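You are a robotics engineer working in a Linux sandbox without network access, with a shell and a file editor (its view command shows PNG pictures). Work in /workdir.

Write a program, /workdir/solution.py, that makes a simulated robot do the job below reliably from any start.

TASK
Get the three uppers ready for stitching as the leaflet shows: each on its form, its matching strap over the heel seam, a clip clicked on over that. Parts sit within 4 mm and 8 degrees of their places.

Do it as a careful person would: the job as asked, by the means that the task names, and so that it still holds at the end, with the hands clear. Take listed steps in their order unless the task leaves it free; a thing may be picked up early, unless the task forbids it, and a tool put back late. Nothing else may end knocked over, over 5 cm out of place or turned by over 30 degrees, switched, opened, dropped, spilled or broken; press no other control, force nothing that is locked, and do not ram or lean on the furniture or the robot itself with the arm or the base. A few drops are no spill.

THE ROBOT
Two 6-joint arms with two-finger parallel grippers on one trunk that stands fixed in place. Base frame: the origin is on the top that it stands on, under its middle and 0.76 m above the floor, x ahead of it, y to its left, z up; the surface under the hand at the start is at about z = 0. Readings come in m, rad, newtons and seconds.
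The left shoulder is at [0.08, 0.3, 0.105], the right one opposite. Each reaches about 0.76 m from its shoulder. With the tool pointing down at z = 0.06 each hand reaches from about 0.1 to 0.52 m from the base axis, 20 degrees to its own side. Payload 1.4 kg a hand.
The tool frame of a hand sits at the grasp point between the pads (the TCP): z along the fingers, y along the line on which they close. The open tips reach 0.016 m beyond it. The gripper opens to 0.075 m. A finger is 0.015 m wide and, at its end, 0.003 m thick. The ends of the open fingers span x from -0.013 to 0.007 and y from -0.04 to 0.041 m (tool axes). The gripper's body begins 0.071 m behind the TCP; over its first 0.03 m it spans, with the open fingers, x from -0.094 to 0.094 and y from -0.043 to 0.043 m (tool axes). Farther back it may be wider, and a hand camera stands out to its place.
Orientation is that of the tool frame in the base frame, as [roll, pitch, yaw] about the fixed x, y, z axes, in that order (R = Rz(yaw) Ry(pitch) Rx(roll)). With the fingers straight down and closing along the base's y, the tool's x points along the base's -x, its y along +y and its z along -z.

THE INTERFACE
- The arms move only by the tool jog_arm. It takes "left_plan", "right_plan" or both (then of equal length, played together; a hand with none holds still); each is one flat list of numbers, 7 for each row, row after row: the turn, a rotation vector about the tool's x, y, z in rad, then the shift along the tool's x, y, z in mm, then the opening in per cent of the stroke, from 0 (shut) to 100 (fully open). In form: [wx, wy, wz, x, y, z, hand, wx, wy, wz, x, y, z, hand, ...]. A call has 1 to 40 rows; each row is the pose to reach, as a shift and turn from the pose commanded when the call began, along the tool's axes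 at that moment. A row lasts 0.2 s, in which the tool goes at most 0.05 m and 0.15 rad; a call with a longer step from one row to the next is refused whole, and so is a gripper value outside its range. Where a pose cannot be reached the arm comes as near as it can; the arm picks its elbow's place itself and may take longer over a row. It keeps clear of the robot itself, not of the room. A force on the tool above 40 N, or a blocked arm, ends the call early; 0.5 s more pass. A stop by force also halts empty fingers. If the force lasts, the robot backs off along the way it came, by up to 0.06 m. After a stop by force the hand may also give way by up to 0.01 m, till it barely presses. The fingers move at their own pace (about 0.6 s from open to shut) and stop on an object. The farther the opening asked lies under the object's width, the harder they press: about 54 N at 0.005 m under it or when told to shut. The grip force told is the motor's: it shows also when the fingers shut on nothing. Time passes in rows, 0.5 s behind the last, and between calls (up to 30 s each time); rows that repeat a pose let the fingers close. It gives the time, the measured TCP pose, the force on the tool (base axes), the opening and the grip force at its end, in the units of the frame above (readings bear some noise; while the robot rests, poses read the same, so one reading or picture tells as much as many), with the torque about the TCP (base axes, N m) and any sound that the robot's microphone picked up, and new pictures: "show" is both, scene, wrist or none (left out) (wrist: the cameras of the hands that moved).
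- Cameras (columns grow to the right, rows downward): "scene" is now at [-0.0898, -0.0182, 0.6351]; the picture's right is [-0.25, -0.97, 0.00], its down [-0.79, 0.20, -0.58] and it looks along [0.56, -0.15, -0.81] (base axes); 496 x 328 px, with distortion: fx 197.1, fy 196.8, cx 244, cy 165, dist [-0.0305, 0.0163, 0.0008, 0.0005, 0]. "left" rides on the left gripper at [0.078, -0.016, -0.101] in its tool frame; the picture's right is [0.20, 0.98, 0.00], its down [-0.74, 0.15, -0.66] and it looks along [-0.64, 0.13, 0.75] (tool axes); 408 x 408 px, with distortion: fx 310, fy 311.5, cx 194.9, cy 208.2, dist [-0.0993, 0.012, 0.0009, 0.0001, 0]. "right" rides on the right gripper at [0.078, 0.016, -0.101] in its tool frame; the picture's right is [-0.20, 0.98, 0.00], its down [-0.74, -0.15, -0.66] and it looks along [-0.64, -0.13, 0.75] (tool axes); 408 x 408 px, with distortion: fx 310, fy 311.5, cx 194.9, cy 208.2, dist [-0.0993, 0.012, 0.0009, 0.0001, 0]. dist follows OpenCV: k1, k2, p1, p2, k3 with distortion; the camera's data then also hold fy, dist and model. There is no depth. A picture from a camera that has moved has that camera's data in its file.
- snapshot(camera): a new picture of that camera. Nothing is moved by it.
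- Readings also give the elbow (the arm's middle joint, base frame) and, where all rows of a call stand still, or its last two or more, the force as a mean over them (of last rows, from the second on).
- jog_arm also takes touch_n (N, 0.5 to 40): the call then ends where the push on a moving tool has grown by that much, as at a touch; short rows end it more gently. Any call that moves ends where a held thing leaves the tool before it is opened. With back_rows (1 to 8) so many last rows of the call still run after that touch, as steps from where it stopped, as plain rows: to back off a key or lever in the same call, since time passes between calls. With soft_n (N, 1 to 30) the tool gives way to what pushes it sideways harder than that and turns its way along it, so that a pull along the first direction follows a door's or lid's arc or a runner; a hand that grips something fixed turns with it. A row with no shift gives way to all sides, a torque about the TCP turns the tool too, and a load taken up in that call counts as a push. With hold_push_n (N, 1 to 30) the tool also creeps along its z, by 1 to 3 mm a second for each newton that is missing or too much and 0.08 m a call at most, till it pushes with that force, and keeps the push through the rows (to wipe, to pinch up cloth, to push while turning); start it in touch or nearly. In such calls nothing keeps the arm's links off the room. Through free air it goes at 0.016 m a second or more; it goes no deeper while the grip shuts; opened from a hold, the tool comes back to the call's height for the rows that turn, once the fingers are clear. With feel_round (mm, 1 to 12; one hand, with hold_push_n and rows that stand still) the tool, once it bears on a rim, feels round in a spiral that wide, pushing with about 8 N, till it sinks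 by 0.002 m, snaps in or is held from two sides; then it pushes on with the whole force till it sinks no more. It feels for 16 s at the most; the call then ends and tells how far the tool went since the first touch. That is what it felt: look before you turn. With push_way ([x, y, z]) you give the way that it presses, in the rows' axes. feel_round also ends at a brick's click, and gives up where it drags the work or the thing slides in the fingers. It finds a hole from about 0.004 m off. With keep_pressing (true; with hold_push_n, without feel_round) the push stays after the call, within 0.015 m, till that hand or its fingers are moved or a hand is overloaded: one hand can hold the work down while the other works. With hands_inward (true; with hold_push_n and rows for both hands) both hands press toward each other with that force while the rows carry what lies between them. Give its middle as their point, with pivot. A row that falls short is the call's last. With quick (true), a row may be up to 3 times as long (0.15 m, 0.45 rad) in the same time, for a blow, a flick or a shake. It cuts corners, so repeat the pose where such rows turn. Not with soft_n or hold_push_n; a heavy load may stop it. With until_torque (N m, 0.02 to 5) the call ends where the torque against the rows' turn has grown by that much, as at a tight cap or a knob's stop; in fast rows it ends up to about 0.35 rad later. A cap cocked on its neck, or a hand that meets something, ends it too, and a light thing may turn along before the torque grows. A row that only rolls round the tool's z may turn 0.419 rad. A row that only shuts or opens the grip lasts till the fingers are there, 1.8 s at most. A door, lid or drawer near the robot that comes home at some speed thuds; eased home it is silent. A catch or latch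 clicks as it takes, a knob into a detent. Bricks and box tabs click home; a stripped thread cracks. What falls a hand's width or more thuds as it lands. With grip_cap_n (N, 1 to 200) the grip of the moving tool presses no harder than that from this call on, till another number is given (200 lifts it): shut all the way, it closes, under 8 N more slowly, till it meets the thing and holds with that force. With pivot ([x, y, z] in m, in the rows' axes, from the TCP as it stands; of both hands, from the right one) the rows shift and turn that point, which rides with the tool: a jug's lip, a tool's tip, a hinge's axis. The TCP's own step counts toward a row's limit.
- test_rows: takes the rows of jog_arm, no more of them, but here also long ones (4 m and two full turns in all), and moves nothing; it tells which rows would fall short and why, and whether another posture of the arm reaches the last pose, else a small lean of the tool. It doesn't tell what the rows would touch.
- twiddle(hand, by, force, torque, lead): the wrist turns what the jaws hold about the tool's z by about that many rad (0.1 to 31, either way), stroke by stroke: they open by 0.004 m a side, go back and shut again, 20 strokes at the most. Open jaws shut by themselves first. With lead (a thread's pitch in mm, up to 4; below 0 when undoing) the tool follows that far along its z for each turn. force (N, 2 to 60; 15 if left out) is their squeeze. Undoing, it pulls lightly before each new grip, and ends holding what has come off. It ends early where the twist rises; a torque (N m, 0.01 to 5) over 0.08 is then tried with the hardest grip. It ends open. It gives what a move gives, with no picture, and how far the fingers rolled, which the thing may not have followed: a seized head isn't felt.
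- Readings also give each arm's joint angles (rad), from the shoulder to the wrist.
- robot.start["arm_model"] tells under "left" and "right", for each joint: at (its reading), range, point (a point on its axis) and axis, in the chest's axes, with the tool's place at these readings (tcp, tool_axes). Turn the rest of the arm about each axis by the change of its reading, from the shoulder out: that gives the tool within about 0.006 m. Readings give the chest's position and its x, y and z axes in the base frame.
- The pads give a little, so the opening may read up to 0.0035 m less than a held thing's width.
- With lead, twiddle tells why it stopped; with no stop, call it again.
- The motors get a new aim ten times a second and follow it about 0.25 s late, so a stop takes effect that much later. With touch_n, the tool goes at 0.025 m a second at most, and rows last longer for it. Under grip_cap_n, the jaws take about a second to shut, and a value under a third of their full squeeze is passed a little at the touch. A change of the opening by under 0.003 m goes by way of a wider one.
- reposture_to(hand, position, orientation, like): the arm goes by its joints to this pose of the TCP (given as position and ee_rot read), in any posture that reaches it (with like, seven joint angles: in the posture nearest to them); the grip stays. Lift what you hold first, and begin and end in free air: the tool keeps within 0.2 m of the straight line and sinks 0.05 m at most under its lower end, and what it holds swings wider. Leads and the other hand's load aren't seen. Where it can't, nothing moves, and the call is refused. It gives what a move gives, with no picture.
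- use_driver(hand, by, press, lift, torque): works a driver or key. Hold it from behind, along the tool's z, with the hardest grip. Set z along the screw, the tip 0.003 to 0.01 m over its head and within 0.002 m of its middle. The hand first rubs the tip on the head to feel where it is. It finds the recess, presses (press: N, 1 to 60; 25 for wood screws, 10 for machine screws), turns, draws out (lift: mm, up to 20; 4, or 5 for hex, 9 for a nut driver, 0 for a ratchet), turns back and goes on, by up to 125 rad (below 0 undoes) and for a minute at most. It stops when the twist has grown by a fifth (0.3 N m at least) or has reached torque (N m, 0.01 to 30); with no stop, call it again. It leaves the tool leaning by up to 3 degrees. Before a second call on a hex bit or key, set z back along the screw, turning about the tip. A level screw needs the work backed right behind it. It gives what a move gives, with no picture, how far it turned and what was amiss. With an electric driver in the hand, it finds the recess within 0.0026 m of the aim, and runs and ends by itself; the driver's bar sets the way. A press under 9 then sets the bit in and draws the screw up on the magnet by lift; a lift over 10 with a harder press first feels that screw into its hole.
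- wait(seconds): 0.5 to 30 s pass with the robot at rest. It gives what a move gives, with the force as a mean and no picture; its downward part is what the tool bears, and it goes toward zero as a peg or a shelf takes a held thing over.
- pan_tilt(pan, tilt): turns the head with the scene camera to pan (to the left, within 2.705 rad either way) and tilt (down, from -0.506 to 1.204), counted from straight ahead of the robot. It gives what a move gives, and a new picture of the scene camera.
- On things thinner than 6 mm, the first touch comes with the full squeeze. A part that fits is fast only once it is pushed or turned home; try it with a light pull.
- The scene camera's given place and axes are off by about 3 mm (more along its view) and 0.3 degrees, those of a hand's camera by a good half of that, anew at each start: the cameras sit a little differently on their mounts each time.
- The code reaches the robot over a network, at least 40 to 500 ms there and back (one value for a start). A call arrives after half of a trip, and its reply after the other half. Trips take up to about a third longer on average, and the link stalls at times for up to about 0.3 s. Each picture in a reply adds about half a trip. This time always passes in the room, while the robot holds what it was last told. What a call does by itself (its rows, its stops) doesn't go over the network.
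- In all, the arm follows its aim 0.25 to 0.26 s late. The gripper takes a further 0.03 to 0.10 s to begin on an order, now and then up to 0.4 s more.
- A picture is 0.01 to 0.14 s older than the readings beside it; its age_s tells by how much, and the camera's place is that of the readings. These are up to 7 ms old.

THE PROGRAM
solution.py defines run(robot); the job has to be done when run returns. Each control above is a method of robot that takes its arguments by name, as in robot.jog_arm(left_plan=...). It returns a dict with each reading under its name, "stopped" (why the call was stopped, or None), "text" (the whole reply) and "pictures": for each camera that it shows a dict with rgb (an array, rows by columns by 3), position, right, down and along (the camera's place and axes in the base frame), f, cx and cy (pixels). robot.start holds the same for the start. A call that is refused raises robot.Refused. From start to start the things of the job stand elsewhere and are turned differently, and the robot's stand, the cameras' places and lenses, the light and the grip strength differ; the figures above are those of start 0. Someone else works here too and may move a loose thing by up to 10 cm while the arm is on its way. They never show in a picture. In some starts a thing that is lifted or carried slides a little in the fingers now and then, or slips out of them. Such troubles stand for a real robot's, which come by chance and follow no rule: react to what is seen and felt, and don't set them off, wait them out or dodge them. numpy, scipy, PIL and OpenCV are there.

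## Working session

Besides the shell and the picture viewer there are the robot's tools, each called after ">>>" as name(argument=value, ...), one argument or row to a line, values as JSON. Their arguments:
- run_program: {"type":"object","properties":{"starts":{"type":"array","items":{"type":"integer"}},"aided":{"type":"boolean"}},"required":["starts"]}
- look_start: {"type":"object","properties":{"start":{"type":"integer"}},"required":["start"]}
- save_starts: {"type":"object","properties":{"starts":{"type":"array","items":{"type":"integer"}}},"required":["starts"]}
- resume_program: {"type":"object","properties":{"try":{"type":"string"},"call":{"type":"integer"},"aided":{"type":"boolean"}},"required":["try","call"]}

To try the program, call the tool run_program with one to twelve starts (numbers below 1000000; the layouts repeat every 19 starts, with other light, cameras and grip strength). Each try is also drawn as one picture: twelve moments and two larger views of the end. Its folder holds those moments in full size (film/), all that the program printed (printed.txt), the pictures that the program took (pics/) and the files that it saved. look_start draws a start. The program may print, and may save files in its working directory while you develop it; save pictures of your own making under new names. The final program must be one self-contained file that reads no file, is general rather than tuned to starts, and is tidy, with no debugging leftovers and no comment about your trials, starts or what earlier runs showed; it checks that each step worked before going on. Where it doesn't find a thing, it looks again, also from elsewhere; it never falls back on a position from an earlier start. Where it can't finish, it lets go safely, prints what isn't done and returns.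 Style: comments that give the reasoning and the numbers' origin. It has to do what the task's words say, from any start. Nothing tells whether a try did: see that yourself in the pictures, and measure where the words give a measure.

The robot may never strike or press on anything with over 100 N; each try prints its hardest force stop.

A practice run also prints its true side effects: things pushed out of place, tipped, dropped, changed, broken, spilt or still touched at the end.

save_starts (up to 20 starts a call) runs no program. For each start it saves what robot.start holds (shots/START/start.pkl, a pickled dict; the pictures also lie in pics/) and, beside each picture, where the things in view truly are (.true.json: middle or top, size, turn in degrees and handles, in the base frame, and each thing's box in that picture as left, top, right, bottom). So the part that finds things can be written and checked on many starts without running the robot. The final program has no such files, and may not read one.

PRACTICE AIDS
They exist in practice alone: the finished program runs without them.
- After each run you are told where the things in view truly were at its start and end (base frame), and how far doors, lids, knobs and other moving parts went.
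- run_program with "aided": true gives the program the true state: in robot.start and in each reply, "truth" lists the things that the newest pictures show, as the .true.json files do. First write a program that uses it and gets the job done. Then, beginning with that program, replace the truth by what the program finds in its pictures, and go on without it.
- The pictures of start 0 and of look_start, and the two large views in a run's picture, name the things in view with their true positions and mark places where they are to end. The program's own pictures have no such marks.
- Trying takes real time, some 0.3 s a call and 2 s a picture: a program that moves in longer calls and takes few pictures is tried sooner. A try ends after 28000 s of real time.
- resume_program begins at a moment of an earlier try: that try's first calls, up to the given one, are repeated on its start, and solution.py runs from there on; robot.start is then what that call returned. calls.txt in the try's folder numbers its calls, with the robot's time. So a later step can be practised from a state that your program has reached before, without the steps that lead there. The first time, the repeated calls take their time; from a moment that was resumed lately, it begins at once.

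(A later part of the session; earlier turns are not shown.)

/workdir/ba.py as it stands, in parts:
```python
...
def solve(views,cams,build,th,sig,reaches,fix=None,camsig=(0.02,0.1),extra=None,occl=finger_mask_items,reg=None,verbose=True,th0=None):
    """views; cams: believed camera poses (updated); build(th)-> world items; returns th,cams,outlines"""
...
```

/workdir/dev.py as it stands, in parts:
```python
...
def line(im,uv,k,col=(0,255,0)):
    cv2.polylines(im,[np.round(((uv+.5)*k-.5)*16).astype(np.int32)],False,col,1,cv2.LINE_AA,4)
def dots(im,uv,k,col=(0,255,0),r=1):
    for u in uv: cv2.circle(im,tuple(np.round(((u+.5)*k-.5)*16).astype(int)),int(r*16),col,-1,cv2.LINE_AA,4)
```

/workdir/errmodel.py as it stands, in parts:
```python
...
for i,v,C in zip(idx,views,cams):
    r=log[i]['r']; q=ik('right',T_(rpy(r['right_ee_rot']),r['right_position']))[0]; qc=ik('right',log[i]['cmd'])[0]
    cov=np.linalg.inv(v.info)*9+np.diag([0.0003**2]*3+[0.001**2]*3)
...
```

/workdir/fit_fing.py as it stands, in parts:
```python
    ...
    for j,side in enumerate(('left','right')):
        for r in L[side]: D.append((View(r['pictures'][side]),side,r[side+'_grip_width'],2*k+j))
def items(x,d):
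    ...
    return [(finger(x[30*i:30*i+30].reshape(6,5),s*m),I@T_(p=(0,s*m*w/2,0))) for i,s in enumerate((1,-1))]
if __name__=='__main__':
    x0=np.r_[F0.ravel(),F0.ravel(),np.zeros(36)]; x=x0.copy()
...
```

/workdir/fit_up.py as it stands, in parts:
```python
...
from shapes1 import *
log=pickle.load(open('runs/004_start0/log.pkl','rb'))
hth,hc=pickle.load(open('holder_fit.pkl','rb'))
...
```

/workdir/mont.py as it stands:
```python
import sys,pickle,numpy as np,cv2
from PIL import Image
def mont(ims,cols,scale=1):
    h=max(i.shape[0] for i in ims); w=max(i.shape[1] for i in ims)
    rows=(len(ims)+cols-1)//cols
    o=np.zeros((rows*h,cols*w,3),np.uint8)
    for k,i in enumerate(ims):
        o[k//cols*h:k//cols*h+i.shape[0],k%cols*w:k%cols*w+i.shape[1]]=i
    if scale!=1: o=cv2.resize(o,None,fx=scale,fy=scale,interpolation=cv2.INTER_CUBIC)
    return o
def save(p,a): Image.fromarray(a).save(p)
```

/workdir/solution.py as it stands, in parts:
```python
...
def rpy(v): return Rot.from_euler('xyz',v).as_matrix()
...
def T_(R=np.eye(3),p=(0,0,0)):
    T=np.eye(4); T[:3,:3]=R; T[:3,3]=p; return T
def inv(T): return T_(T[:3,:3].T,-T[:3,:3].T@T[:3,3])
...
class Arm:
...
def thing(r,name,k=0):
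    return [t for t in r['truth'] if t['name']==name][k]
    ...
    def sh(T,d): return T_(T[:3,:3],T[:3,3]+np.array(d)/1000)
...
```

```bash
mkdir -p /workdir/src && cd /workdir/src && cat > p1_geom.py <<'E'
"""Put three uppers on their forms, hang the matching strap over each heel seam, clip it on.

The parts fit with about a millimetre of play, while the arm's readings are off by several
millimetres and degrees.  So nothing is done by the readings alone: models of the parts are
fitted to the colour borders in the pictures, and one Kalman filter keeps the arms' errors
and the parts' poses together.  Every step is checked in a new picture before the next.

Lengths are in m and angles in rad unless marked.  A pose is a 4 x 4 matrix.
"""
import itertools

import cv2
import numpy as np
from scipy.interpolate import CubicSpline
from scipy.spatial.transform import Rotation

MM = 1e-3
DEG = np.pi / 180
X, Y, Z = range(3)


# ------------------------------------------------------------------------------------ poses

def shift(x=0., y=0., z=0.):
    T = np.eye(4)
    T[:3, 3] = x, y, z
    return T


def turn(axis, angle):
    T = np.eye(4)
    a, b = (axis + 1) % 3, (axis + 2) % 3
    T[a, a] = T[b, b] = np.cos(angle)
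    T[b, a] = np.sin(angle)
    T[a, b] = -T[b, a]
    return T


def step(x):
    """The pose for a shift x[:3] and a rotation vector x[3:]."""
    T = shift(*x[:3])
    T[:3, :3] = cv2.Rodrigues(np.asarray(x[3:], float))[0]
    return T


def gap(A, B):
    """The step that leads from pose A to pose B, in A's axes."""
    D = inverse(A) @ B
    return np.r_[D[:3, 3], Rotation.from_matrix(D[:3, :3]).as_rotvec()]


def inverse(T):
    back = np.eye(4)
    back[:3, :3] = T[:3, :3].T
    back[:3, 3] = -T[:3, :3].T @ T[:3, 3]
    return back


def moved(T, points):
    return np.asarray(points, float) @ T[:3, :3].T + T[:3, 3]


def frame(right, along, position):
    """A camera's pose from its rounded axes."""
    u, _, v = np.linalg.svd(np.c_[right, np.cross(along, right), along])
    T = shift(*position)
    T[:3, :3] = u @ v
    return T


def pointing(yaw, lean=0.):
    """Fingers down and leaning (degrees) away from the hand's camera, which looks toward yaw."""
    return turn(Z, yaw * DEG) @ turn(Y, np.pi - lean * DEG)


def heading(T):
    return np.arctan2(T[1, 0], T[0, 0])


def levelled(T, height=0.):
    return shift(T[0, 3], T[1, 3], height) @ turn(Z, heading(T))


def ramp(x, low, high):
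    return np.clip((x - low) / (high - low), 0, 1)


# ------------------------------------------------------------------------------- kinematics
# Link lengths and joint ranges as robot.start["arm_model"] gives them, without its fixed joint.

UPPER_ARM, FOREARM, FOREARM_BEND, WRIST, HAND, CRANK = 0.264, 0.25224, 0.24017, 0.07395, 0.1663, 0.044
JOINT_LOW = np.array([-2.583, -1.536, 0.035, -1.536, -1.536, -2.059])
JOINT_HIGH = np.array([3.019, 2.059, 3.054, 1.536, 1.536, 2.059])
SHOULDER = {"left": np.array([0.06, 0.3, 0.105]), "right": np.array([0.06, -0.3, 0.105])}
LINKS = [((0, 0, 0), Z), ((0.02, 0, 0), Y), ((0, 0, UPPER_ARM), Y), ((-0.06, 0, 0.245), Y),
         ((0, 0, WRIST), X), ((0, 0, 0), Z)]


def chain(side, joints):
    """The poses of the six joints and of the tool."""
    poses = [shift(*SHOULDER[side])]
    for (offset, axis), angle in zip(LINKS, joints):
        poses.append(poses[-1] @ shift(*offset) @ turn(axis, angle))
    return poses[1:] + [poses[-1] @ shift(CRANK, 0, HAND)]


def solve_joints(side, T):
    """The joint angles for a tool pose, and by how much they stay inside their ranges."""
    wrist = moved(T, [-CRANK, 0, -HAND]) - SHOULDER[side]
    swing = np.arctan2(wrist[1], wrist[0])
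    M = turn(Z, -swing) @ T
    pitch = np.arctan2(M[0, 2], M[2, 2]) % (2 * np.pi)
    out = np.hypot(*wrist[:2]) - 0.02 - WRIST * np.sin(pitch)
    up = wrist[2] - WRIST * np.cos(pitch)
    cosine = (out ** 2 + up ** 2 - UPPER_ARM ** 2 - FOREARM ** 2) / (2 * UPPER_ARM * FOREARM)
    bend = np.arccos(np.clip(cosine, -1, 1))
    shoulder = np.arctan2(out, up) - np.arctan2(FOREARM * np.sin(bend), UPPER_ARM + FOREARM * np.cos(bend))
    elbow = bend + FOREARM_BEND
    joints = np.array([swing, shoulder, elbow, pitch - shoulder - elbow,
                       -np.arcsin(np.clip(M[1, 2], -1, 1)), np.arctan2(M[1, 0], M[1, 1])])
    # An elbow within 0.25 rad of straight counts as out of reach: there the tool is hard to steer.
    return joints, min((joints - JOINT_LOW).min(), (JOINT_HIGH - joints).min(), bend - 0.25)


E
cat > p2_shapes.py <<'E'
# ----------------------------------------------------------------------------------- shapes
# All sizes (mm) were measured by fitting these meshes to pictures of the hand cameras.
# Each part's y points toward the toe when it is in its place, its z up.

YELLOW, RED, BLUE, BLACK, WOOD, FINGER, PLAIN = range(7)  # paints; PLAIN is any other colour
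NAMES = {RED: "red", BLACK: "black", BLUE: "blue"}
SIZE = {RED: 0.972, BLACK: 1.0, BLUE: 1.028}  # sizes 36, 37 and 38, by their lengths

# Round an upper of size 37, from the heel: foot x, y; rim x, y, z; then the two inner control
# points of the wall's Bezier curve: out and up from the foot, out and down from the rim.
UPPER = np.array([
    [-1.3, -119.8, -2.0, -120.2, 55.2, 0.4, 18.1, -0.6, 17.8],
    [16.2, -113.5, 15.0, -114.2, 55.0, -0.1, 18.1, -0.1, 17.7],
    [24.9, -95.8, 22.6, -97.1, 51.9, -0.4, 18.0, 1.8, 17.8],
    [26.9, -65.6, 24.0, -71.7, 45.6, -0.3, 16.9, 1.3, 15.9],
    [28.3, -25.6, 24.3, -41.2, 39.8, -0.4, 15.7, 2.5, 13.1],
    [33.9, 14.6, 25.5, -11.1, 36.3, -0.7, 15.3, 3.5, 8.8],
    [37.6, 49.2, 24.8, 16.2, 34.6, -0.1, 15.5, 6.9, 5.1],
    [28.9, 85.5, 18.1, 37.1, 34.8, 0.1, 15.8, 17.0, 3.8],
    [12.6, 110.1, 7.7, 47.5, 35.9, 0.7, 16.7, 27.0, 1.9],
    [-5.8, 118.9, -3.0, 50.6, 36.0, 1.1, 19.0, 32.4, 0.5],
    [-22.7, 112.5, -12.9, 47.8, 36.0, 1.3, 18.0, 27.0, 1.0],
    [-36.8, 88.6, -23.3, 37.8, 35.6, 0.4, 15.0, 16.0, 2.8],
    [-41.8, 51.7, -27.9, 17.8, 34.8, -0.1, 14.9, 5.7, 3.6],
    [-33.8, 16.8, -25.7, -9.6, 36.8, -0.8, 15.1, 2.0, 8.0],
    [-26.4, -23.7, -24.7, -39.4, 40.5, -0.4, 15.7, 1.1, 13.0],
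    [-28.5, -64.5, -26.6, -70.7, 45.9, 0.0, 16.9, 0.6, 16.0],
    [-28.1, -95.5, -26.0, -97.1, 51.8, 0.1, 18.0, 0.8, 18.0],
    [-19.1, -113.5, -18.7, -114.0, 54.9, 0.4, 18.1, -0.2, 17.9]])
WALL = 2.3
# Round the foot of its form, in the seated upper's axes; and the form's inset at each height.
FORM = np.array([
    [-3.4, -114.7], [12.3, -110.3], [20.6, -94.8], [22.7, -65.8], [24.2, -25.6], [29.9, 15.0],
    [33.6, 48.6], [24.7, 83.8], [9.3, 106.3], [-5.6, 113.9], [-19.1, 108.5], [-32.2, 86.2],
    [-37.2, 50.9], [-29.5, 17.6], [-22.6, -22.4], [-24.7, -62.9], [-24.8, -92.7], [-17.9, -108.9]])
FORM_INSET = [(0, 0), (0.6, 3.4), (3.3, 8.9), (10.6, 15.4)]
# The centre lines of a strap and of half a clip: y, z and width, from the inside of the fold.
STRAP = [(-4.4, -44.0, 9.0), (-3.4, -38.3, 9.7), (-3.3, -1.1, 15), (-2.6, 0.3, 15), (-1.2, 0.9, 15),
         (1.2, 0.9, 15), (2.6, 0.3, 15), (3.3, -1.1, 15), (3.5, -16.9, 15), (4.5, -21.8, 15)]
STRAP_THICKNESS = 1.9
CLIP = [(8.2, -15.6, 13), (6.9, -10.9, 13), (6.4, -1.7, 13), (5.8, -0.3, 13), (4.4, 0.3, 13)]
# Cuts through a finger in tool axes: z, x from and to, y from and to (from the pad).
FINGER_CUTS = [(-55.5, -56, 6.9, 3.5, 25.9), (-28.3, -43.7, 6.9, 1.8, 14.4), (-11.7, -28.9, 6.9, 0.9, 7.6),
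               (0.8, -17.5, 6.9, 0.1, 5.5), (13.9, -5.7, 6.9, 0, 3.1), (15.9, -3.8, 6.6, 0.1, 2.6)]

BOARD_TOP = 12.1
# Where the uppers sit on the board: 115.3 apart, red on the left, their heels in one line.
SEAT = {paint: shift(((k - 1) * 115.3 + 2) * MM, 113 * (SIZE[paint] - 1) * MM, BOARD_TOP * MM)
        for k, paint in enumerate([RED, BLACK, BLUE])}
# Where straps hang on the holder's plate and clips sit on its rail.
STRAP_SLOTS = [shift(x * MM, 25.1 * MM, 63.7 * MM) for x in (-47, 0, 47)]
CLIP_SLOTS = [shift(x * MM, -25.3 * MM, 39.8 * MM) for x in (-47, 0, 47)]


class Mesh:
    """A closed surface of painted triangles."""

    def __init__(self, points, faces, paint):
        self.points, self.faces, self.paint = points, faces, paint
        edges = np.sort(np.concatenate([faces[:, [0, 1]], faces[:, [1, 2]], faces[:, [2, 0]]]), 1)
        order = np.lexsort(edges.T)
        self.edges = edges[order][::2]
        self.sides = np.tile(np.arange(len(faces)), 3)[order].reshape(-1, 2)  # an edge's two faces

    def __add__(self, other):
        return Mesh(np.vstack([self.points, other.points]),
                    np.vstack([self.faces, other.faces + len(self.points)]), np.r_[self.paint, other.paint])

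    def placed(self, T):
        return Mesh(moved(T, self.points), self.faces, self.paint)


def loft(rings, paint, hoop=False):
    """A skin over rings of points (mm), capped at both ends or closed to a hoop."""
    rings = np.asarray(rings, float) * MM
    count, size, _ = rings.shape
    points = rings.reshape(-1, 3)
    bands = count if hoop else count - 1
    band, k = np.divmod(np.arange(bands * size), size)
    a, b, c, d = [(band + i) % count * size + (k + j) % size for i in (0, 1) for j in (0, 1)]
    faces = np.vstack([np.c_[a, b, d], np.c_[a, d, c]])
    paints = np.tile(np.broadcast_to(paint, bands)[band], 2)
    if not hoop:
        k, last, hub = np.arange(size), (count - 1) * size, np.full(size, len(points))
        faces = np.vstack([faces, np.c_[(k + 1) % size, k, hub], np.c_[last + k, last + (k + 1) % size, hub + 1]])
        points = np.vstack([points, rings[0].mean(0), rings[-1].mean(0)])
        paints = np.r_[paints, [paint] * 2 * size]
    return Mesh(points, faces if np.linalg.det(points[faces]).sum() > 0 else faces[:, ::-1], paints)


def block(x, y, z, paint=PLAIN):
    return loft([[(x[0], y[0], h), (x[1], y[0], h), (x[1], y[1], h), (x[0], y[1], h)] for h in z], paint)


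def ribbon(line, thickness, paint):
    across = np.gradient(np.array(line)[:, :2], axis=0)[:, ::-1] * [-1, 1]
    across *= thickness / 2 / np.linalg.norm(across, axis=1)[:, None]
    return loft([[(-w / 2, y + a, z + b), (w / 2, y + a, z + b), (w / 2, y - a, z - b), (-w / 2, y - a, z - b)]
                 for (y, z, w), (a, b) in zip(line, across)], paint)


def smoothed(table, factor):
    spline = CubicSpline(np.arange(len(table) + 1), np.vstack([table, table[:1]]), bc_type="periodic")
    return spline(np.arange(len(table) * factor) / factor)


def outward(ring):
    along = np.roll(ring, -1, 0) - np.roll(ring, 1, 0)
    return np.c_[along[:, 1], -along[:, 0], 0 * along[:, 0]] / np.hypot(along[:, 0], along[:, 1])[:, None]


def upper_mesh(paint):
    t = smoothed(UPPER, 4)
    up = np.array([0, 0, 1.])
    foot, rim = np.c_[t[:, :2], 0 * t[:, 0]], t[:, 2:5]
    low = foot + outward(foot) * t[:, 5:6] + up * t[:, 6:7]
    high = rim + outward(rim) * t[:, 7:8] - up * t[:, 8:9]
    outside = [(1 - v) ** 3 * foot + 3 * v * (1 - v) ** 2 * low + 3 * v * v * (1 - v) * high + v ** 3 * rim
               for v in (0, 0.15, 0.3, 0.5, 0.7, 0.85, 1)]
    edge = [rim - outward(rim) * WALL * part + up * z for part, z in [(0.3, 0.9), (0.7, 0.9), (1, 0), (1, -1.3)]]
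    lining = [outside[3] - outward(foot) * WALL - 2 * up, foot - outward(foot) * WALL]
    return loft(np.array(outside + edge + lining) * SIZE[paint], [paint] * 10 + [PLAIN] * 2 + [paint], hoop=True)


def board_mesh():
    mesh = block((-180, 180), (-165, 140), (0, BOARD_TOP - 0.2))
    for paint, seat in SEAT.items():
        foot = np.c_[smoothed(FORM, 3) * SIZE[paint], np.zeros(3 * len(FORM))]
        mesh += loft([foot - outward(foot) * inset + [0, 0, z] for inset, z in FORM_INSET], WOOD).placed(seat)
        tag = block((-23.8, 20), (-152.6, -136.8), (BOARD_TOP - 0.1, BOARD_TOP + 0.1), paint)
        mesh += tag.placed(shift(seat[0, 3]))
    return mesh


def holder_mesh():
    return (block((-75, 75), (-50, 50), (0, 11.1), WOOD) + block((-70.3, 70.3), (-29, -21.8), (10, 39.8), WOOD)
            + block((-70.5, 70.5), (23.8, 26.3), (10, 63.7)))


def clip_mesh():
    bow = [(-y, z, w) for y, z, w in CLIP] + CLIP[::-1]
    return ribbon(bow, 0.55, YELLOW) + block((-6.1, 6.1), (-2.7, 2.7), (0.3, 14.5), YELLOW)


FINGERS = {way: loft([[(a, way * c, z), (b, way * c, z), (b, way * d, z), (a, way * d, z)]
                      for z, a, b, c, d in FINGER_CUTS], FINGER) for way in (1, -1)}
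GRIPPER_BODY = block((-60, 14), (-75, 75), (-100, -50), FINGER)


E
cat > p3_vision.py <<'E'
# --------------------------------------------------------------------------------- pictures

class View:
    """A picture, its lens, and for each paint a map (0 to 1) of how much a pixel looks like it."""

    def __init__(self, picture):
        self.rgb = picture["rgb"].astype(np.float32)
        self.size = np.array(self.rgb.shape[1::-1])
        self.focal = np.array([picture["f"], picture.get("fy", picture["f"])])
        self.centre = np.array([picture["cx"], picture["cy"]])
        self.dist = np.array(picture.get("dist", np.zeros(5)), float)
        # Light and colour cast vary, so colours count relative to the grey table and board,
        # which are the brighter pixels without much colour.
        image = cv2.GaussianBlur(self.rgb, (0, 0), 0.6)
        some = image[::3, ::3].reshape(-1, 3) + 1
        grey = (some.mean(1) > np.median(some.mean(1))) & (some.max(1) < 1.45 * some.min(1))
        image /= np.median(some[grey] if grey.sum() > 200 else some, 0)
        r, g, b = np.moveaxis(np.log(image + 0.06), 2, 0)
        # Each ramp spans the gap between that paint's colour ratio and the next paint's.
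        red, blue, yellow = ramp(r - g, 0.35, 0.75), ramp(b - r, 0.45, 0.9), ramp(g - b, 0.75, 1.2)
        warm = ramp(r - b, 0.15, 0.5)
        dark = ramp(-np.log(image.mean(2) + 0.03), 0.2, 2.0) * (1 - red) * (1 - blue)
        self.maps = np.stack([yellow, red, blue, dark * (1 - 0.7 * warm), warm * (1 - red) * (1 - yellow),
                              dark * (1 - warm)]).astype(np.float32)

    def pixel(self, points):
        """Where points in the camera's axes show in the picture."""
        depth = np.maximum(points[..., 2], 1e-3)
        x, y = points[..., 0] / depth, points[..., 1] / depth
        k1, k2, p1, p2, _ = self.dist
        r = x * x + y * y
        radial = 1 + k1 * r + k2 * r * r
        return self.centre + self.focal * np.stack([x * radial + 2 * p1 * x * y + p2 * (r + 2 * x * x),
                                                    y * radial + p1 * (r + 2 * y * y) + 2 * p2 * x * y], -1)

    def rays(self, pixels):
        flat = (np.asarray(pixels, float).reshape(-1, 1, 2) - self.centre) / self.focal
        flat = cv2.undistortPoints(flat, np.eye(3), self.dist).reshape(-1, 2)
        return np.c_[flat, np.ones(len(flat))]

    def shows(self, points):
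        pixel = self.pixel(points)
        ahead = np.hypot(points[..., 0], points[..., 1]) < 1.8 * points[..., 2]  # the lens model holds so far
        return ahead & (pixel > 3).all(-1) & (pixel < self.size - 4).all(-1)


def cast(items, rays):
    """Depth, paint and item number of what each ray meets first; items are (mesh, pose) pairs."""
    depth, paint, owner = np.full(len(rays), 9.), np.full(len(rays), PLAIN), np.full(len(rays), -1)
    for number, (mesh, T) in enumerate(items):
        points = moved(T, mesh.points)
        near = np.arange(len(rays))
        if points[:, 2].min() > 0.01:
            flat = points[:, :2] / points[:, 2:]
            near = np.flatnonzero(((rays[:, :2] >= flat.min(0)) & (rays[:, :2] <= flat.max(0))).all(1))
        if not len(near) or points[:, 2].max() < 0.01:
            continue
        # A ray meets a triangle if it is a sum of its corners with no negative weight.
        a, b, c = points[mesh.faces.T]
        duals = np.stack([np.cross(b, c), np.cross(c, a), np.cross(a, b)])
        volume = (duals[0] * a).sum(1)
        front = np.flatnonzero(volume < -1e-15)
        duals = (duals[:, front] / volume[front, None]).astype(np.float32)
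        some = rays[near].astype(np.float32)
        ray, face = np.nonzero((some @ duals[0].T >= 0) & (some @ duals[1].T >= 0) & (some @ duals[2].T >= 0))
        z = 1 / (some[ray] * duals.sum(0)[face]).sum(1)
        order = np.argsort(-z)  # the nearest hit is written last
        order = order[z[order] < depth[near[ray[order]]]]
        hit = near[ray[order]]
        depth[hit], paint[hit], owner[hit] = z[order], mesh.paint[front[face[order]]], number
    return depth, paint, owner


class Outline:
    """Points, about 3 px apart, on the colour borders that one of the items should show."""

    def __init__(self, view, items, number):
        mesh, T = items[number]
        points = moved(T, mesh.points)
        front = np.linalg.det(points[mesh.faces]) < 0
        a, b = mesh.sides.T
        edges = mesh.edges[(front[a] != front[b]) | (front[a] & (mesh.paint[a] != mesh.paint[b]))]
        start, end = points[edges.T]
        length = np.minimum(np.linalg.norm(view.pixel(end) - view.pixel(start), axis=1), 450) / 3
        marks = np.arange(0.5, length.sum())
        edge = np.minimum(np.searchsorted(np.cumsum(length), marks), len(length) - 1)
        along = (end - start)[edge]
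        spots = end[edge] - along * ((np.cumsum(length)[edge] - marks) / length[edge])[:, None]
        along, spots = along[view.shows(spots)], spots[view.shows(spots)]
        normal = (view.pixel(spots + along * 1e-3) - view.pixel(spots))[:, ::-1] * [-1, 1]
        normal /= np.linalg.norm(normal, axis=1)[:, None] + 1e-12
        # A border counts if nothing hides it and the paints 0.8 px to its two sides differ.
        rays, aside = spots / spots[:, 2:], np.c_[normal * 0.8 / view.focal, np.zeros(len(spots))]
        depth, paint, owner = [v.reshape(3, -1) for v in cast(items, np.vstack([rays - aside, rays + aside, rays]))]
        key, other = paint[:2].min(0), paint[:2].max(0)
        keep = ((depth[2] > spots[:, 2] - 1.2 * MM) & (depth[:2].min(0) > spots[:, 2] - 8 * MM)
                & (key != other) & (owner[:2] == number).any(0) & (other != FINGER))
        normal[paint[1] < paint[0]] *= -1  # it points out of the key paint
        self.view, self.key, self.normal = view, key[keep], normal[keep]
        self.points = moved(inverse(T), spots[keep])
        self.found, self.clear = view.pixel(spots[keep]), np.zeros(keep.sum())

    def search(self, reach):
        """Find each border in the picture, within about `reach` px, and how clear it is (0 to 1)."""
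        if not len(self.key):
            return
        offsets = np.arange(-int(2 * reach) - 8, int(2 * reach) + 9) * 0.5
        lines = self.found[:, None] + offsets[:, None] * self.normal[:, None]
        tangent = self.normal[:, None, ::-1] * [1, -1]

        def sample(image, which):
            return sum(cv2.remap(image, (lines[which] + d * tangent[which]).astype(np.float32), None,
                                 cv2.INTER_LINEAR, borderMode=cv2.BORDER_REPLICATE) for d in (-1, 0, 1)) / 3

        # The paint's map tells which border is meant ...
        likeness = np.zeros(lines.shape[:2])
        for key in np.unique(self.key):
            likeness[self.key == key] = sample(self.view.maps[key], self.key == key)
        drop = likeness[:, 5:-11] - likeness[:, 11:-5]
        row = np.arange(len(lines))
        at = np.argmax(drop * np.exp(-0.5 * (offsets[8:-8] / reach) ** 2), 1)
        clear, at = ramp(drop[row, at], 0.05, 0.3), at + 8
        # ... and the steepest change of the plain colours tells where it is, without the map's bias.
        rgb = sample(self.view.rgb, row)
        profile = (rgb * (rgb[row, at + 4] - rgb[row, at - 4])[:, None]).sum(2)
        slope = np.zeros_like(profile)
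        slope[:, 2:-2] = profile[:, 4:] + profile[:, 3:-1] - profile[:, 1:-3] - profile[:, :-4]
        at += np.argmax(slope[row[:, None], at[:, None] + np.arange(-4, 5)], 1) - 4
        before, peak, after = slope[row, at - 1], slope[row, at], slope[row, at + 1]
        offset = offsets[at] + 0.25 * np.clip((before - after) / np.minimum(before - 2 * peak + after, -1e-6), -2, 2)
        self.found = self.found + offset[:, None] * self.normal
        self.clear = clear * (peak >= np.maximum(before, after))

    def misses(self, T):
        """By how many px the item at pose T misses the borders, and how a step of it changes that."""
        spots = moved(T, self.points)
        pixel = self.view.pixel(spots)
        slope = np.stack([((self.view.pixel(spots + 1e-6 * axis) - pixel) * self.normal).sum(1)
                          for axis in T[:3, :3].T], 1) * 1e6
        return ((pixel - self.found) * self.normal).sum(1), np.c_[slope, np.cross(self.points, slope)]


def scan(view, items, shifts, hidden):
    """How well the items' paints match the picture at each shift (camera axes); 1 is a full match."""
    points = np.vstack([moved(T, mesh.points) for mesh, T in items])
    if points[:, 2].min() < 0.02:
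        return np.full(len(shifts), -1.)
    flat = points[:, :2] / points[:, 2:]
    low, high = flat.min(0), flat.max(0)
    pitch = np.sqrt((high - low).prod()) / 22  # some 250 rays hit the items
    x, y = np.meshgrid(*[np.arange(a - 2 * pitch, b + 2.5 * pitch, pitch) for a, b in zip(low, high)])
    rays = np.c_[x.ravel(), y.ravel(), np.ones(x.size)]
    depth, paint, _ = cast(items, rays)
    near = cv2.erode(depth.reshape(x.shape), np.ones((5, 5))).ravel()
    spots = rays * np.where(depth < 9, depth, near)[:, None]
    score, total = np.zeros(len(shifts)), 0.
    for key in np.unique(paint[paint < FINGER]):
        # The paint should show on its own area and not in a ring round it.  Small patches count
        # by the root of their area, so that a tag or a strap still tells which way a thing faces.
        own = paint == key
        ring = (cv2.dilate(own.reshape(x.shape).astype(np.uint8), np.ones((5, 5))).ravel() > 0) & ~own
        tried = spots[own | ring][None] + shifts[:, None]
        u, v = np.moveaxis(np.clip(view.pixel(tried) + 0.5, 0, view.size - 1).astype(int), 2, 0)
        likeness = view.maps[key][v, u]
        votes = np.where(own[own | ring], 2 * likeness - 1, -likeness) * view.shows(tried) * ~hidden[v, u]
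        score += votes.sum(1) / np.sqrt(own.sum())
        total += np.sqrt(own.sum())
    return score / max(total, 1)


E
cat > p4_belief.py <<'E'
# ----------------------------------------------------------------------------------- belief

def spread(x, y, z, about_x, about_y, about_z):
    """Standard deviations of a pose, given in mm and degrees."""
    return np.r_[np.array([x, y, z]) * MM, np.array([about_x, about_y, about_z]) * DEG]


class Belief:
    """The filter's state: small corrections to the arms, cameras and parts, and their covariance."""

    def __init__(self):
        self.x, self.P = np.zeros(0), np.zeros((0, 0))

    def add(self, sigma):
        slots = slice(len(self.x), len(self.x) + len(sigma))
        self.x, self.P = np.pad(self.x, (0, len(sigma))), np.pad(self.P, (0, len(sigma)))
        self.fade(slots, sigma)
        return slots

    def fade(self, slots, sigma, keep=0.):
        """Forget what is known of these corrections, wholly or but for the share `keep`."""
        self.x[slots] *= keep
        self.P[slots] *= keep
        self.P[:, slots] *= keep
        self.P[slots, slots] += np.diag(np.square(sigma)) * (1 - keep ** 2)

    def updated(self, information, pull):
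        return self.x + np.linalg.solve(np.eye(len(self.x)) + self.P @ information, self.P @ pull)


class Part:
    """A rigid thing.  Its pose is its parent's, then `anchor`, then the filter's correction."""

    def __init__(self, belief, name, mesh=None, paint=None):
        self.belief, self.name, self.mesh, self.paint = belief, name, mesh, paint
        self.parent, self.anchor = None, None  # no anchor: not found yet
        self.slots = belief.add(np.zeros(6))

    def put(self, parent, anchor, sigma):
        self.parent, self.anchor = parent, anchor
        self.belief.fade(self.slots, sigma)

    def loosen(self, sigma):
        self.put(self.parent, self.local(), sigma)

    def local(self, x=None):
        return self.anchor @ step((self.belief.x if x is None else x)[self.slots])

    def pose(self, x=None):
        return self.parent.pose(x) @ self.local(x) if self.parent else self.local(x)

    def lineage(self):
        return [self] + (self.parent.lineage() if self.parent else [])

    def known(self):
        return all(part.anchor is not None for part in self.lineage())


class Tool(Part):
    """A hand where it truly is, from the joint readings.

    An arm's error is explained to half a millimetre by a shifted and tilted base, an offset
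    at each joint and a sag of the elbow and the wrist; the rest is `play`, which changes slowly
    with the posture."""

    PLAY = spread(0.6, 0.6, 0.6, 0.2, 0.2, 0.2)

    def __init__(self, belief, side):
        super().__init__(belief, side + " hand")
        self.side, self.anchor, self.joints = side, np.eye(4), np.zeros(6)
        self.play = self.slots
        belief.add(np.r_[spread(3, 3, 3, 0.8, 0.8, 0.5), np.array([1.5, 1.5, 2, 2, 3, 3, 1, 0.3, 0.3]) * DEG])
        self.slots = slice(self.play.start, len(belief.x))
        belief.fade(self.play, self.PLAY)

    def read(self, T):
        joints = solve_joints(self.side, T)[0]
        self.belief.fade(self.play, self.PLAY, keep=np.exp(-np.sum((joints - self.joints) ** 2)))
        self.joints = joints

    def true_pose(self, joints, x=None):
        play, base, offsets, sag = np.split((self.belief.x if x is None else x)[self.slots], [6, 12, 18])
        # The levers that gravity has on the elbow and the two wrist joints.
        forearm, hand = joints[1] + joints[2], joints[1:4].sum()
        levers = [np.sin(forearm - FOREARM_BEND), np.sin(hand) * np.cos(joints[4]), np.cos(hand) * np.sin(joints[4])]
        return step(base) @ chain(self.side, joints + offsets + np.r_[0, 0, sag * levers, 0])[-1] @ step(play)

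    def local(self, x=None):
        return self.true_pose(self.joints, x)

    def reading_for(self, T):
        """The pose to command so that the hand truly gets to T, its joints, and their margin."""
        reading = T
        for _ in range(3):
            joints = solve_joints(self.side, reading)[0]
            reading = T @ inverse(self.true_pose(joints)) @ chain(self.side, joints)[-1]
        return (reading, *solve_joints(self.side, reading))


class Fit:
    """The filter's update for one picture: `subjects` are fitted, `others` only hide them."""

    # Blur and the meshes' own errors limit what one picture can tell about a part.
    FLOOR = spread(0.2, 0.2, 0.2, 0.15, 0.15, 0.15)

    def __init__(self, view, camera, subjects, others, start=None):
        """`start` is a pose in the camera's axes for the first subject, to begin the fit from."""
        belief = camera.belief
        self.belief, self.view, self.subjects = belief, view, subjects

        def poses(x, parts):
            back = inverse(camera.pose(x))
            return [back @ part.pose(x) for part in parts]

        gains = self.gains(camera, poses)
        x = belief.x
        if start is not None:
            weighed = gains[0].T / (10 * self.FLOOR) ** 2
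            x = belief.updated(weighed @ gains[0], weighed @ gap(poses(x, subjects)[0], start))
        reaches = [None] * len(subjects)
        for lap in itertools.count():
            items = list(zip([part.mesh for part in subjects + others], poses(x, subjects + others)))
            self.outlines = [Outline(view, items, k) for k in range(len(subjects))]
            for k, outline in enumerate(self.outlines):
                if lap == 0:  # search as far as the belief leaves open
                    slopes = outline.misses(items[k][1])[1] @ gains[k]
                    doubt = np.sqrt(np.max(((slopes @ belief.P) * slopes).sum(1), initial=0))
                    reaches[k] = np.clip(2 * doubt, 3, 12 if start is None else 7)
                else:
                    reaches[k] = max(2, 0.7 * reaches[k])
                outline.search(reaches[k])
            for _ in range(3):
                self.information, pull = self.evidence(poses(x, subjects), gains, reaches)
                x = belief.updated(self.information, pull + self.information @ (x - belief.x))
            if lap > 1 and max(reaches) == 2:
                break
        self.x = x
        self.shown, self.matched = {}, {}
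        for part, outline, T in zip(subjects, self.outlines, poses(x, subjects)):
            self.shown[part] = len(outline.key)
            self.matched[part] = np.sum((abs(outline.misses(T)[0]) < 1) & (outline.clear > 0.3))

    def gains(self, camera, poses):
        """How each correction moves each subject as the camera sees it."""
        x = self.belief.x
        gains = np.zeros((len(self.subjects), 6, len(x)))
        backs = [inverse(T) for T in poses(x, self.subjects)]
        for link in {link for part in self.subjects + [camera] for link in part.lineage()}:
            for slot in range(link.slots.start, link.slots.stop):
                nudged = x + 1e-4 * (np.arange(len(x)) == slot)
                for k, T in enumerate(poses(nudged, self.subjects)):
                    D = (backs[k] @ T) * 1e4
                    gains[k, :, slot] = D[0, 3], D[1, 3], D[2, 3], D[2, 1], D[0, 2], D[1, 0]
        return gains

    def evidence(self, poses, gains, reaches):
        information, pull = 0, 0
        for outline, T, gain, reach in zip(self.outlines, poses, gains, reaches):
            miss, slope = outline.misses(T)
            # Borders scatter by 0.5 px; far ones are mostly wrong ones and count little.
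            weight = outline.clear / (1 + (miss / max(0.4, 0.2 * reach)) ** 2) / 0.5 ** 2
            # Blur may also move all of a part's borders outward, by 0.2 px.
            slope = np.c_[slope, np.ones(len(miss))]
            sharp = slope.T @ (slope * weight[:, None])
            soften = np.linalg.inv(np.eye(7) + sharp * np.r_[self.FLOOR, 0.2] ** 2)
            information += gain.T @ (soften @ sharp)[:6, :6] @ gain
            pull -= gain.T @ (soften @ slope.T @ (weight * miss))[:6]
        return information, pull

    def share(self, part):
        """The share of the part's borders that the picture bears out; a few borders prove nothing."""
        return self.matched.get(part, 0) / max(self.shown.get(part, 0), 15)

    def accept(self):
        P = np.linalg.solve(np.eye(len(self.x)) + self.belief.P @ self.information, self.belief.P)
        self.belief.x, self.belief.P = self.x, (P + P.T) / 2


E
cd .. && cat > build.py <<'E'
import glob,sys
src=''.join(open(f).read() for f in sorted(glob.glob('/workdir/src/p*.py')))
open('/workdir/main.py','w').write(src.rstrip()+'\n')
open('/workdir/solution.py','w').write(src.rstrip()+'\n'+''.join('\n\n'+open(f).read() for f in sys.argv[1:]))
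E
python3 build.py; cat > t1.py <<'E'
from main import *
import pickle,time,dev
from mont import *
def draw(fit,k=2,flip=True):
    v=fit.view; im=dev.up((255*(v.rgb/255)**0.75).astype(np.uint8),k)
    for part,o in zip(fit.subjects,fit.outlines):
        T=inverse(fit.camera.pose(fit.x))@part.pose(fit.x); uv=v.pixel(moved(T,o.points)); e=abs(o.misses(T)[0])
        for u,m,c in zip(uv,e,o.clear): dev.dots(im,[u],k,(0,255,0) if c>0.3 and m<1 else (255,0,255),0.9)
    return im[::-1,::-1].copy() if flip else im
if __name__=='__main__':
    log=pickle.load(open('runs/004_start0/log.pkl','rb'))
    B=Belief(); tool=Tool(B,'right'); cam=Part(B,'cam'); cam.put(tool,frame([-0.2025,0.9793,0],[-0.6426,-0.1329,0.7546],(0.0778,0.016,-0.1007)),spread(1,1,2,.15,.15,.15))
    fing=[Part(B,'f',FINGERS[w]) for w in(1,-1)]; body=Part(B,'b',GRIPPER_BODY); body.put(tool,np.eye(4),np.zeros(6))
    for f,w in zip(fing,(1,-1)): f.put(tool,shift(0,w*0.0375),np.zeros(6))
    board=Part(B,'board',board_mesh()); board.put(None,shift(.345,-.225)@turn(Z,-89*DEG),spread(5,5,.3,.1,.1,1))
    ups=[]
    for p,(x,y,a) in zip((RED,BLACK,BLUE),[(389,-581,-158.),(319,6,-88),(364,168,-85)]):
        u=Part(B,NAMES[p],upper_mesh(p)); u.put(None,shift(x*MM,y*MM)@turn(Z,a*DEG),spread(4,4,.3,.2,.2,2)); ups.append(u)
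    H=Part(B,'holder',holder_mesh()); H.put(None,shift(.228,-.579)@turn(Z,-94*DEG),spread(4,4,.3,.2,.2,3)); small=[]
    for p,S,C in zip((BLACK,BLUE,RED),STRAP_SLOTS,CLIP_SLOTS):
        s=Part(B,'s'+NAMES[p],ribbon(STRAP,STRAP_THICKNESS,p)); s.put(H,S,spread(1,.5,.2,1,.5,1)); c=Part(B,'c',clip_mesh()); c.put(H,C,spread(1,.3,.2,1,.5,1)); small+=[s,c]
    ims=[]
    for i in list(range(20,40,2))+list(range(0,20,3))+[42,45]:
        r=log[i]['r']; tool.read(dev.T_(dev.rpy(r['right_ee_rot']),r['right_position'])); v=View(r['pictures']['right']); t=time.time()
        subs=[board]+ups+[H]+small+fing; I=inverse(cam.pose()); subs=[p for p in subs if v.shows(moved(I@p.pose(),p.mesh.points)).any()]
        start=None
        if i==20:
            subs=[board]; g=np.arange(-30,31,3)*MM; sh=np.array([(a,b,0) for a in g for b in g]); best=-9
            for a in range(-8,9,2):
                T=board.pose()@turn(Z,a*DEG); sc=scan(v,[(board.mesh,I@T)],sh@I[:3,:3].T,np.zeros(v.rgb.shape[:2],bool))
                if sc.max()>best: best=sc.max(); start=I@shift(*sh[sc.argmax()])@T
            print('scan',best,time.time()-t)
        f=Fit(v,cam,subs,[p for p in [body]+fing if p not in subs],start); f.camera=cam; old=cam.pose(); f.accept()
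        print(i,round(time.time()-t,2),' '.join(f'{p.name}:{f.matched[p]}/{f.shown[p]}' for p in subs),(gap(old,cam.pose())*[1e3,1e3,1e3,57,57,57]).round(1))
        ims.append(draw(f))
    for p in [board,H]+ups: print(p.name,(p.pose()[:3,3]*1e3).round(1),round(heading(p.pose())/DEG,1))
    print((B.x[tool.slots][12:]/DEG).round(2),B.x[cam.slots]*1e3)
    save('v/a.png',mont([ims[k] for k in(0,5,11,15)],2,0.8))
E
python3 t1.py
```

```text
scan 0.38043534646673444 0.29790663719177246
20 0.49 board:398/414 [ 5.5  0.5 -0.4  0.8 -2.   2.5]
22 0.44 board:387/430 red:20/20 black:22/22 f:73/73 f:57/58 [ 0.5 -1.6 -2.  -0.1 -0.3  0.3]
24 0.39 board:434/444 black:67/75 blue:1/1 f:39/39 f:72/78 [ 0.1  0.4  0.2  0.  -0.2  0.2]
26 0.5 board:404/429 black:84/102 blue:10/10 f:25/32 f:85/89 [-0.8 -0.3  0.1 -0.1 -0.1  0.6]
28 0.69 board:274/284 red:0/0 black:18/18 holder:0/0 sblack:0/0 c:0/0 sblue:0/0 c:0/0 sred:0/0 c:0/0 f:63/63 f:78/81 [-0.8  1.1  0.7 -0.1  0.1  0.1]
30 0.34 board:301/312 black:133/154 f:93/93 f:52/54 [ 1.  -1.1 -1.5 -0.  -0.2 -0.2]
32 0.45 board:259/276 black:158/175 blue:37/74 f:38/45 f:59/59 [-0.2  0.4 -0.8  0.1  0.3  0.2]
34 0.45 board:275/309 black:162/192 blue:42/82 f:74/92 f:37/42 [-0.8 -0.3 -0.2 -0.1  0.1  0.1]
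36 0.99 board:224/256 red:19/19 holder:26/26 sblack:0/0 c:0/0 sblue:0/0 c:0/0 sred:0/0 c:0/0 f:31/31 f:79/80 [ 0.5 -0.1  0.6 -0.3 -0.2  0.1]
38 0.35 board:339/341 red:38/38 holder:29/29 f:63/63 f:63/66 [ 0.5 -0.4  0.1 -0.1  0.2 -0.2]
0 0.57 holder:220/306 sblack:41/41 c:29/43 sblue:39/39 c:39/44 sred:40/40 c:34/43 f:84/84 f:89/89 [ 1.1 -1.8  1.2 -0.3 -0.  -0.2]
3 0.52 red:66/66 holder:216/225 sblack:40/40 c:39/44 sblue:38/40 c:32/42 sred:37/39 c:21/42 f:83/93 f:89/89 [ 0.1 -0.2  0.8 -0.  -0.  -0. ]
6 0.52 red:152/157 holder:107/127 sblack:60/60 c:54/57 sblue:51/52 c:42/46 sred:43/45 c:28/42 f:80/81 f:89/89 [-0.2 -0.1 -0.3  0.1 -0.3  0. ]
9 0.58 board:0/0 red:108/110 holder:82/183 sblack:37/37 c:40/44 sblue:46/46 c:44/44 sred:35/35 c:44/45 f:50/51 f:81/81 [-0.5 -0.5  0.4 -0.   0.1  0.1]
12 0.69 board:8/11 red:150/151 black:0/0 blue:0/0 holder:68/111 sblack:47/47 c:24/42 sblue:47/47 c:42/53 sred:51/52 c:34/41 f:70/71 f:55/61 [-0.3 -1.1  0.4 -0.4  0.2  0.1]
15 0.23 red:227/227 holder:59/101 sblack:6/6 sblue:11/12 f:92/92 f:89/89 [ 0.5 -0.6  0.6  0.   0.  -0.2]
18 0.35 board:0/0 red:321/328 holder:2/2 sblack:12/12 sblue:49/52 f:92/92 f:89/89 [-0.1 -0.8  0.4 -0.1 -0.   0.1]
42 0.3 board:137/147 black:201/224 blue:76/80 f:92/92 f:70/75 [ 0.5 -1.8  0.7 -0.1  0.  -0.3]
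45 0.43 board:53/53 black:335/376 blue:116/200 f:65/75 f:76/76 [ 0.6  0.3  0.6 -0.1  0.1 -0.2]
board [ 342.5 -227.3   -0.2] -89.9
holder [ 227.9 -577.9   -0.1] -94.1
red [ 387.5 -580.4    0.2] -157.7
black [319.1   8.   -0.2] -87.9
blue [363.6 170.4   0.2] -85.3
[-0.34  0.62  0.1   0.33 -1.26  4.    0.09  0.33 -0.09] [-0.1486 -1.0895  0.6477  0.369  -2.1579  0.5428]
```

View /workdir/v/a.png

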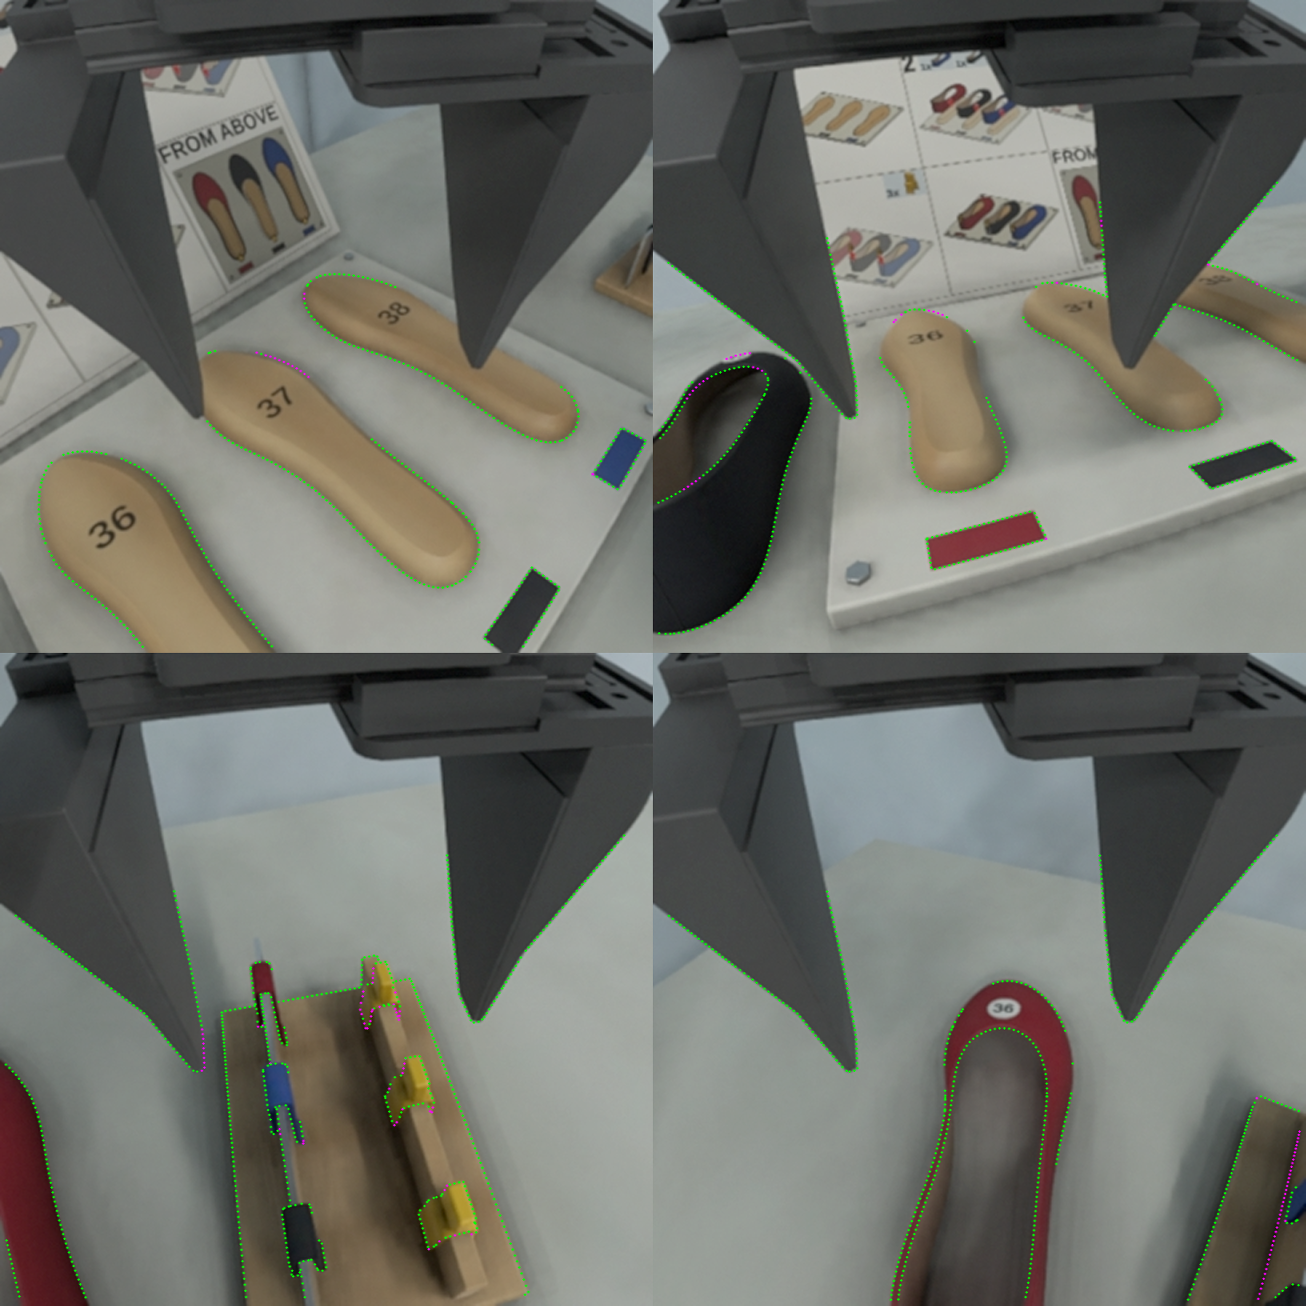

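```bash
cd /workdir; sed -i 's/for k in(0,5,11,15)\],2,0.8/for k in(18,6,10,14)],2,0.8/' t1.py; python3 t1.py >/dev/null
```

```text
(no output)
```

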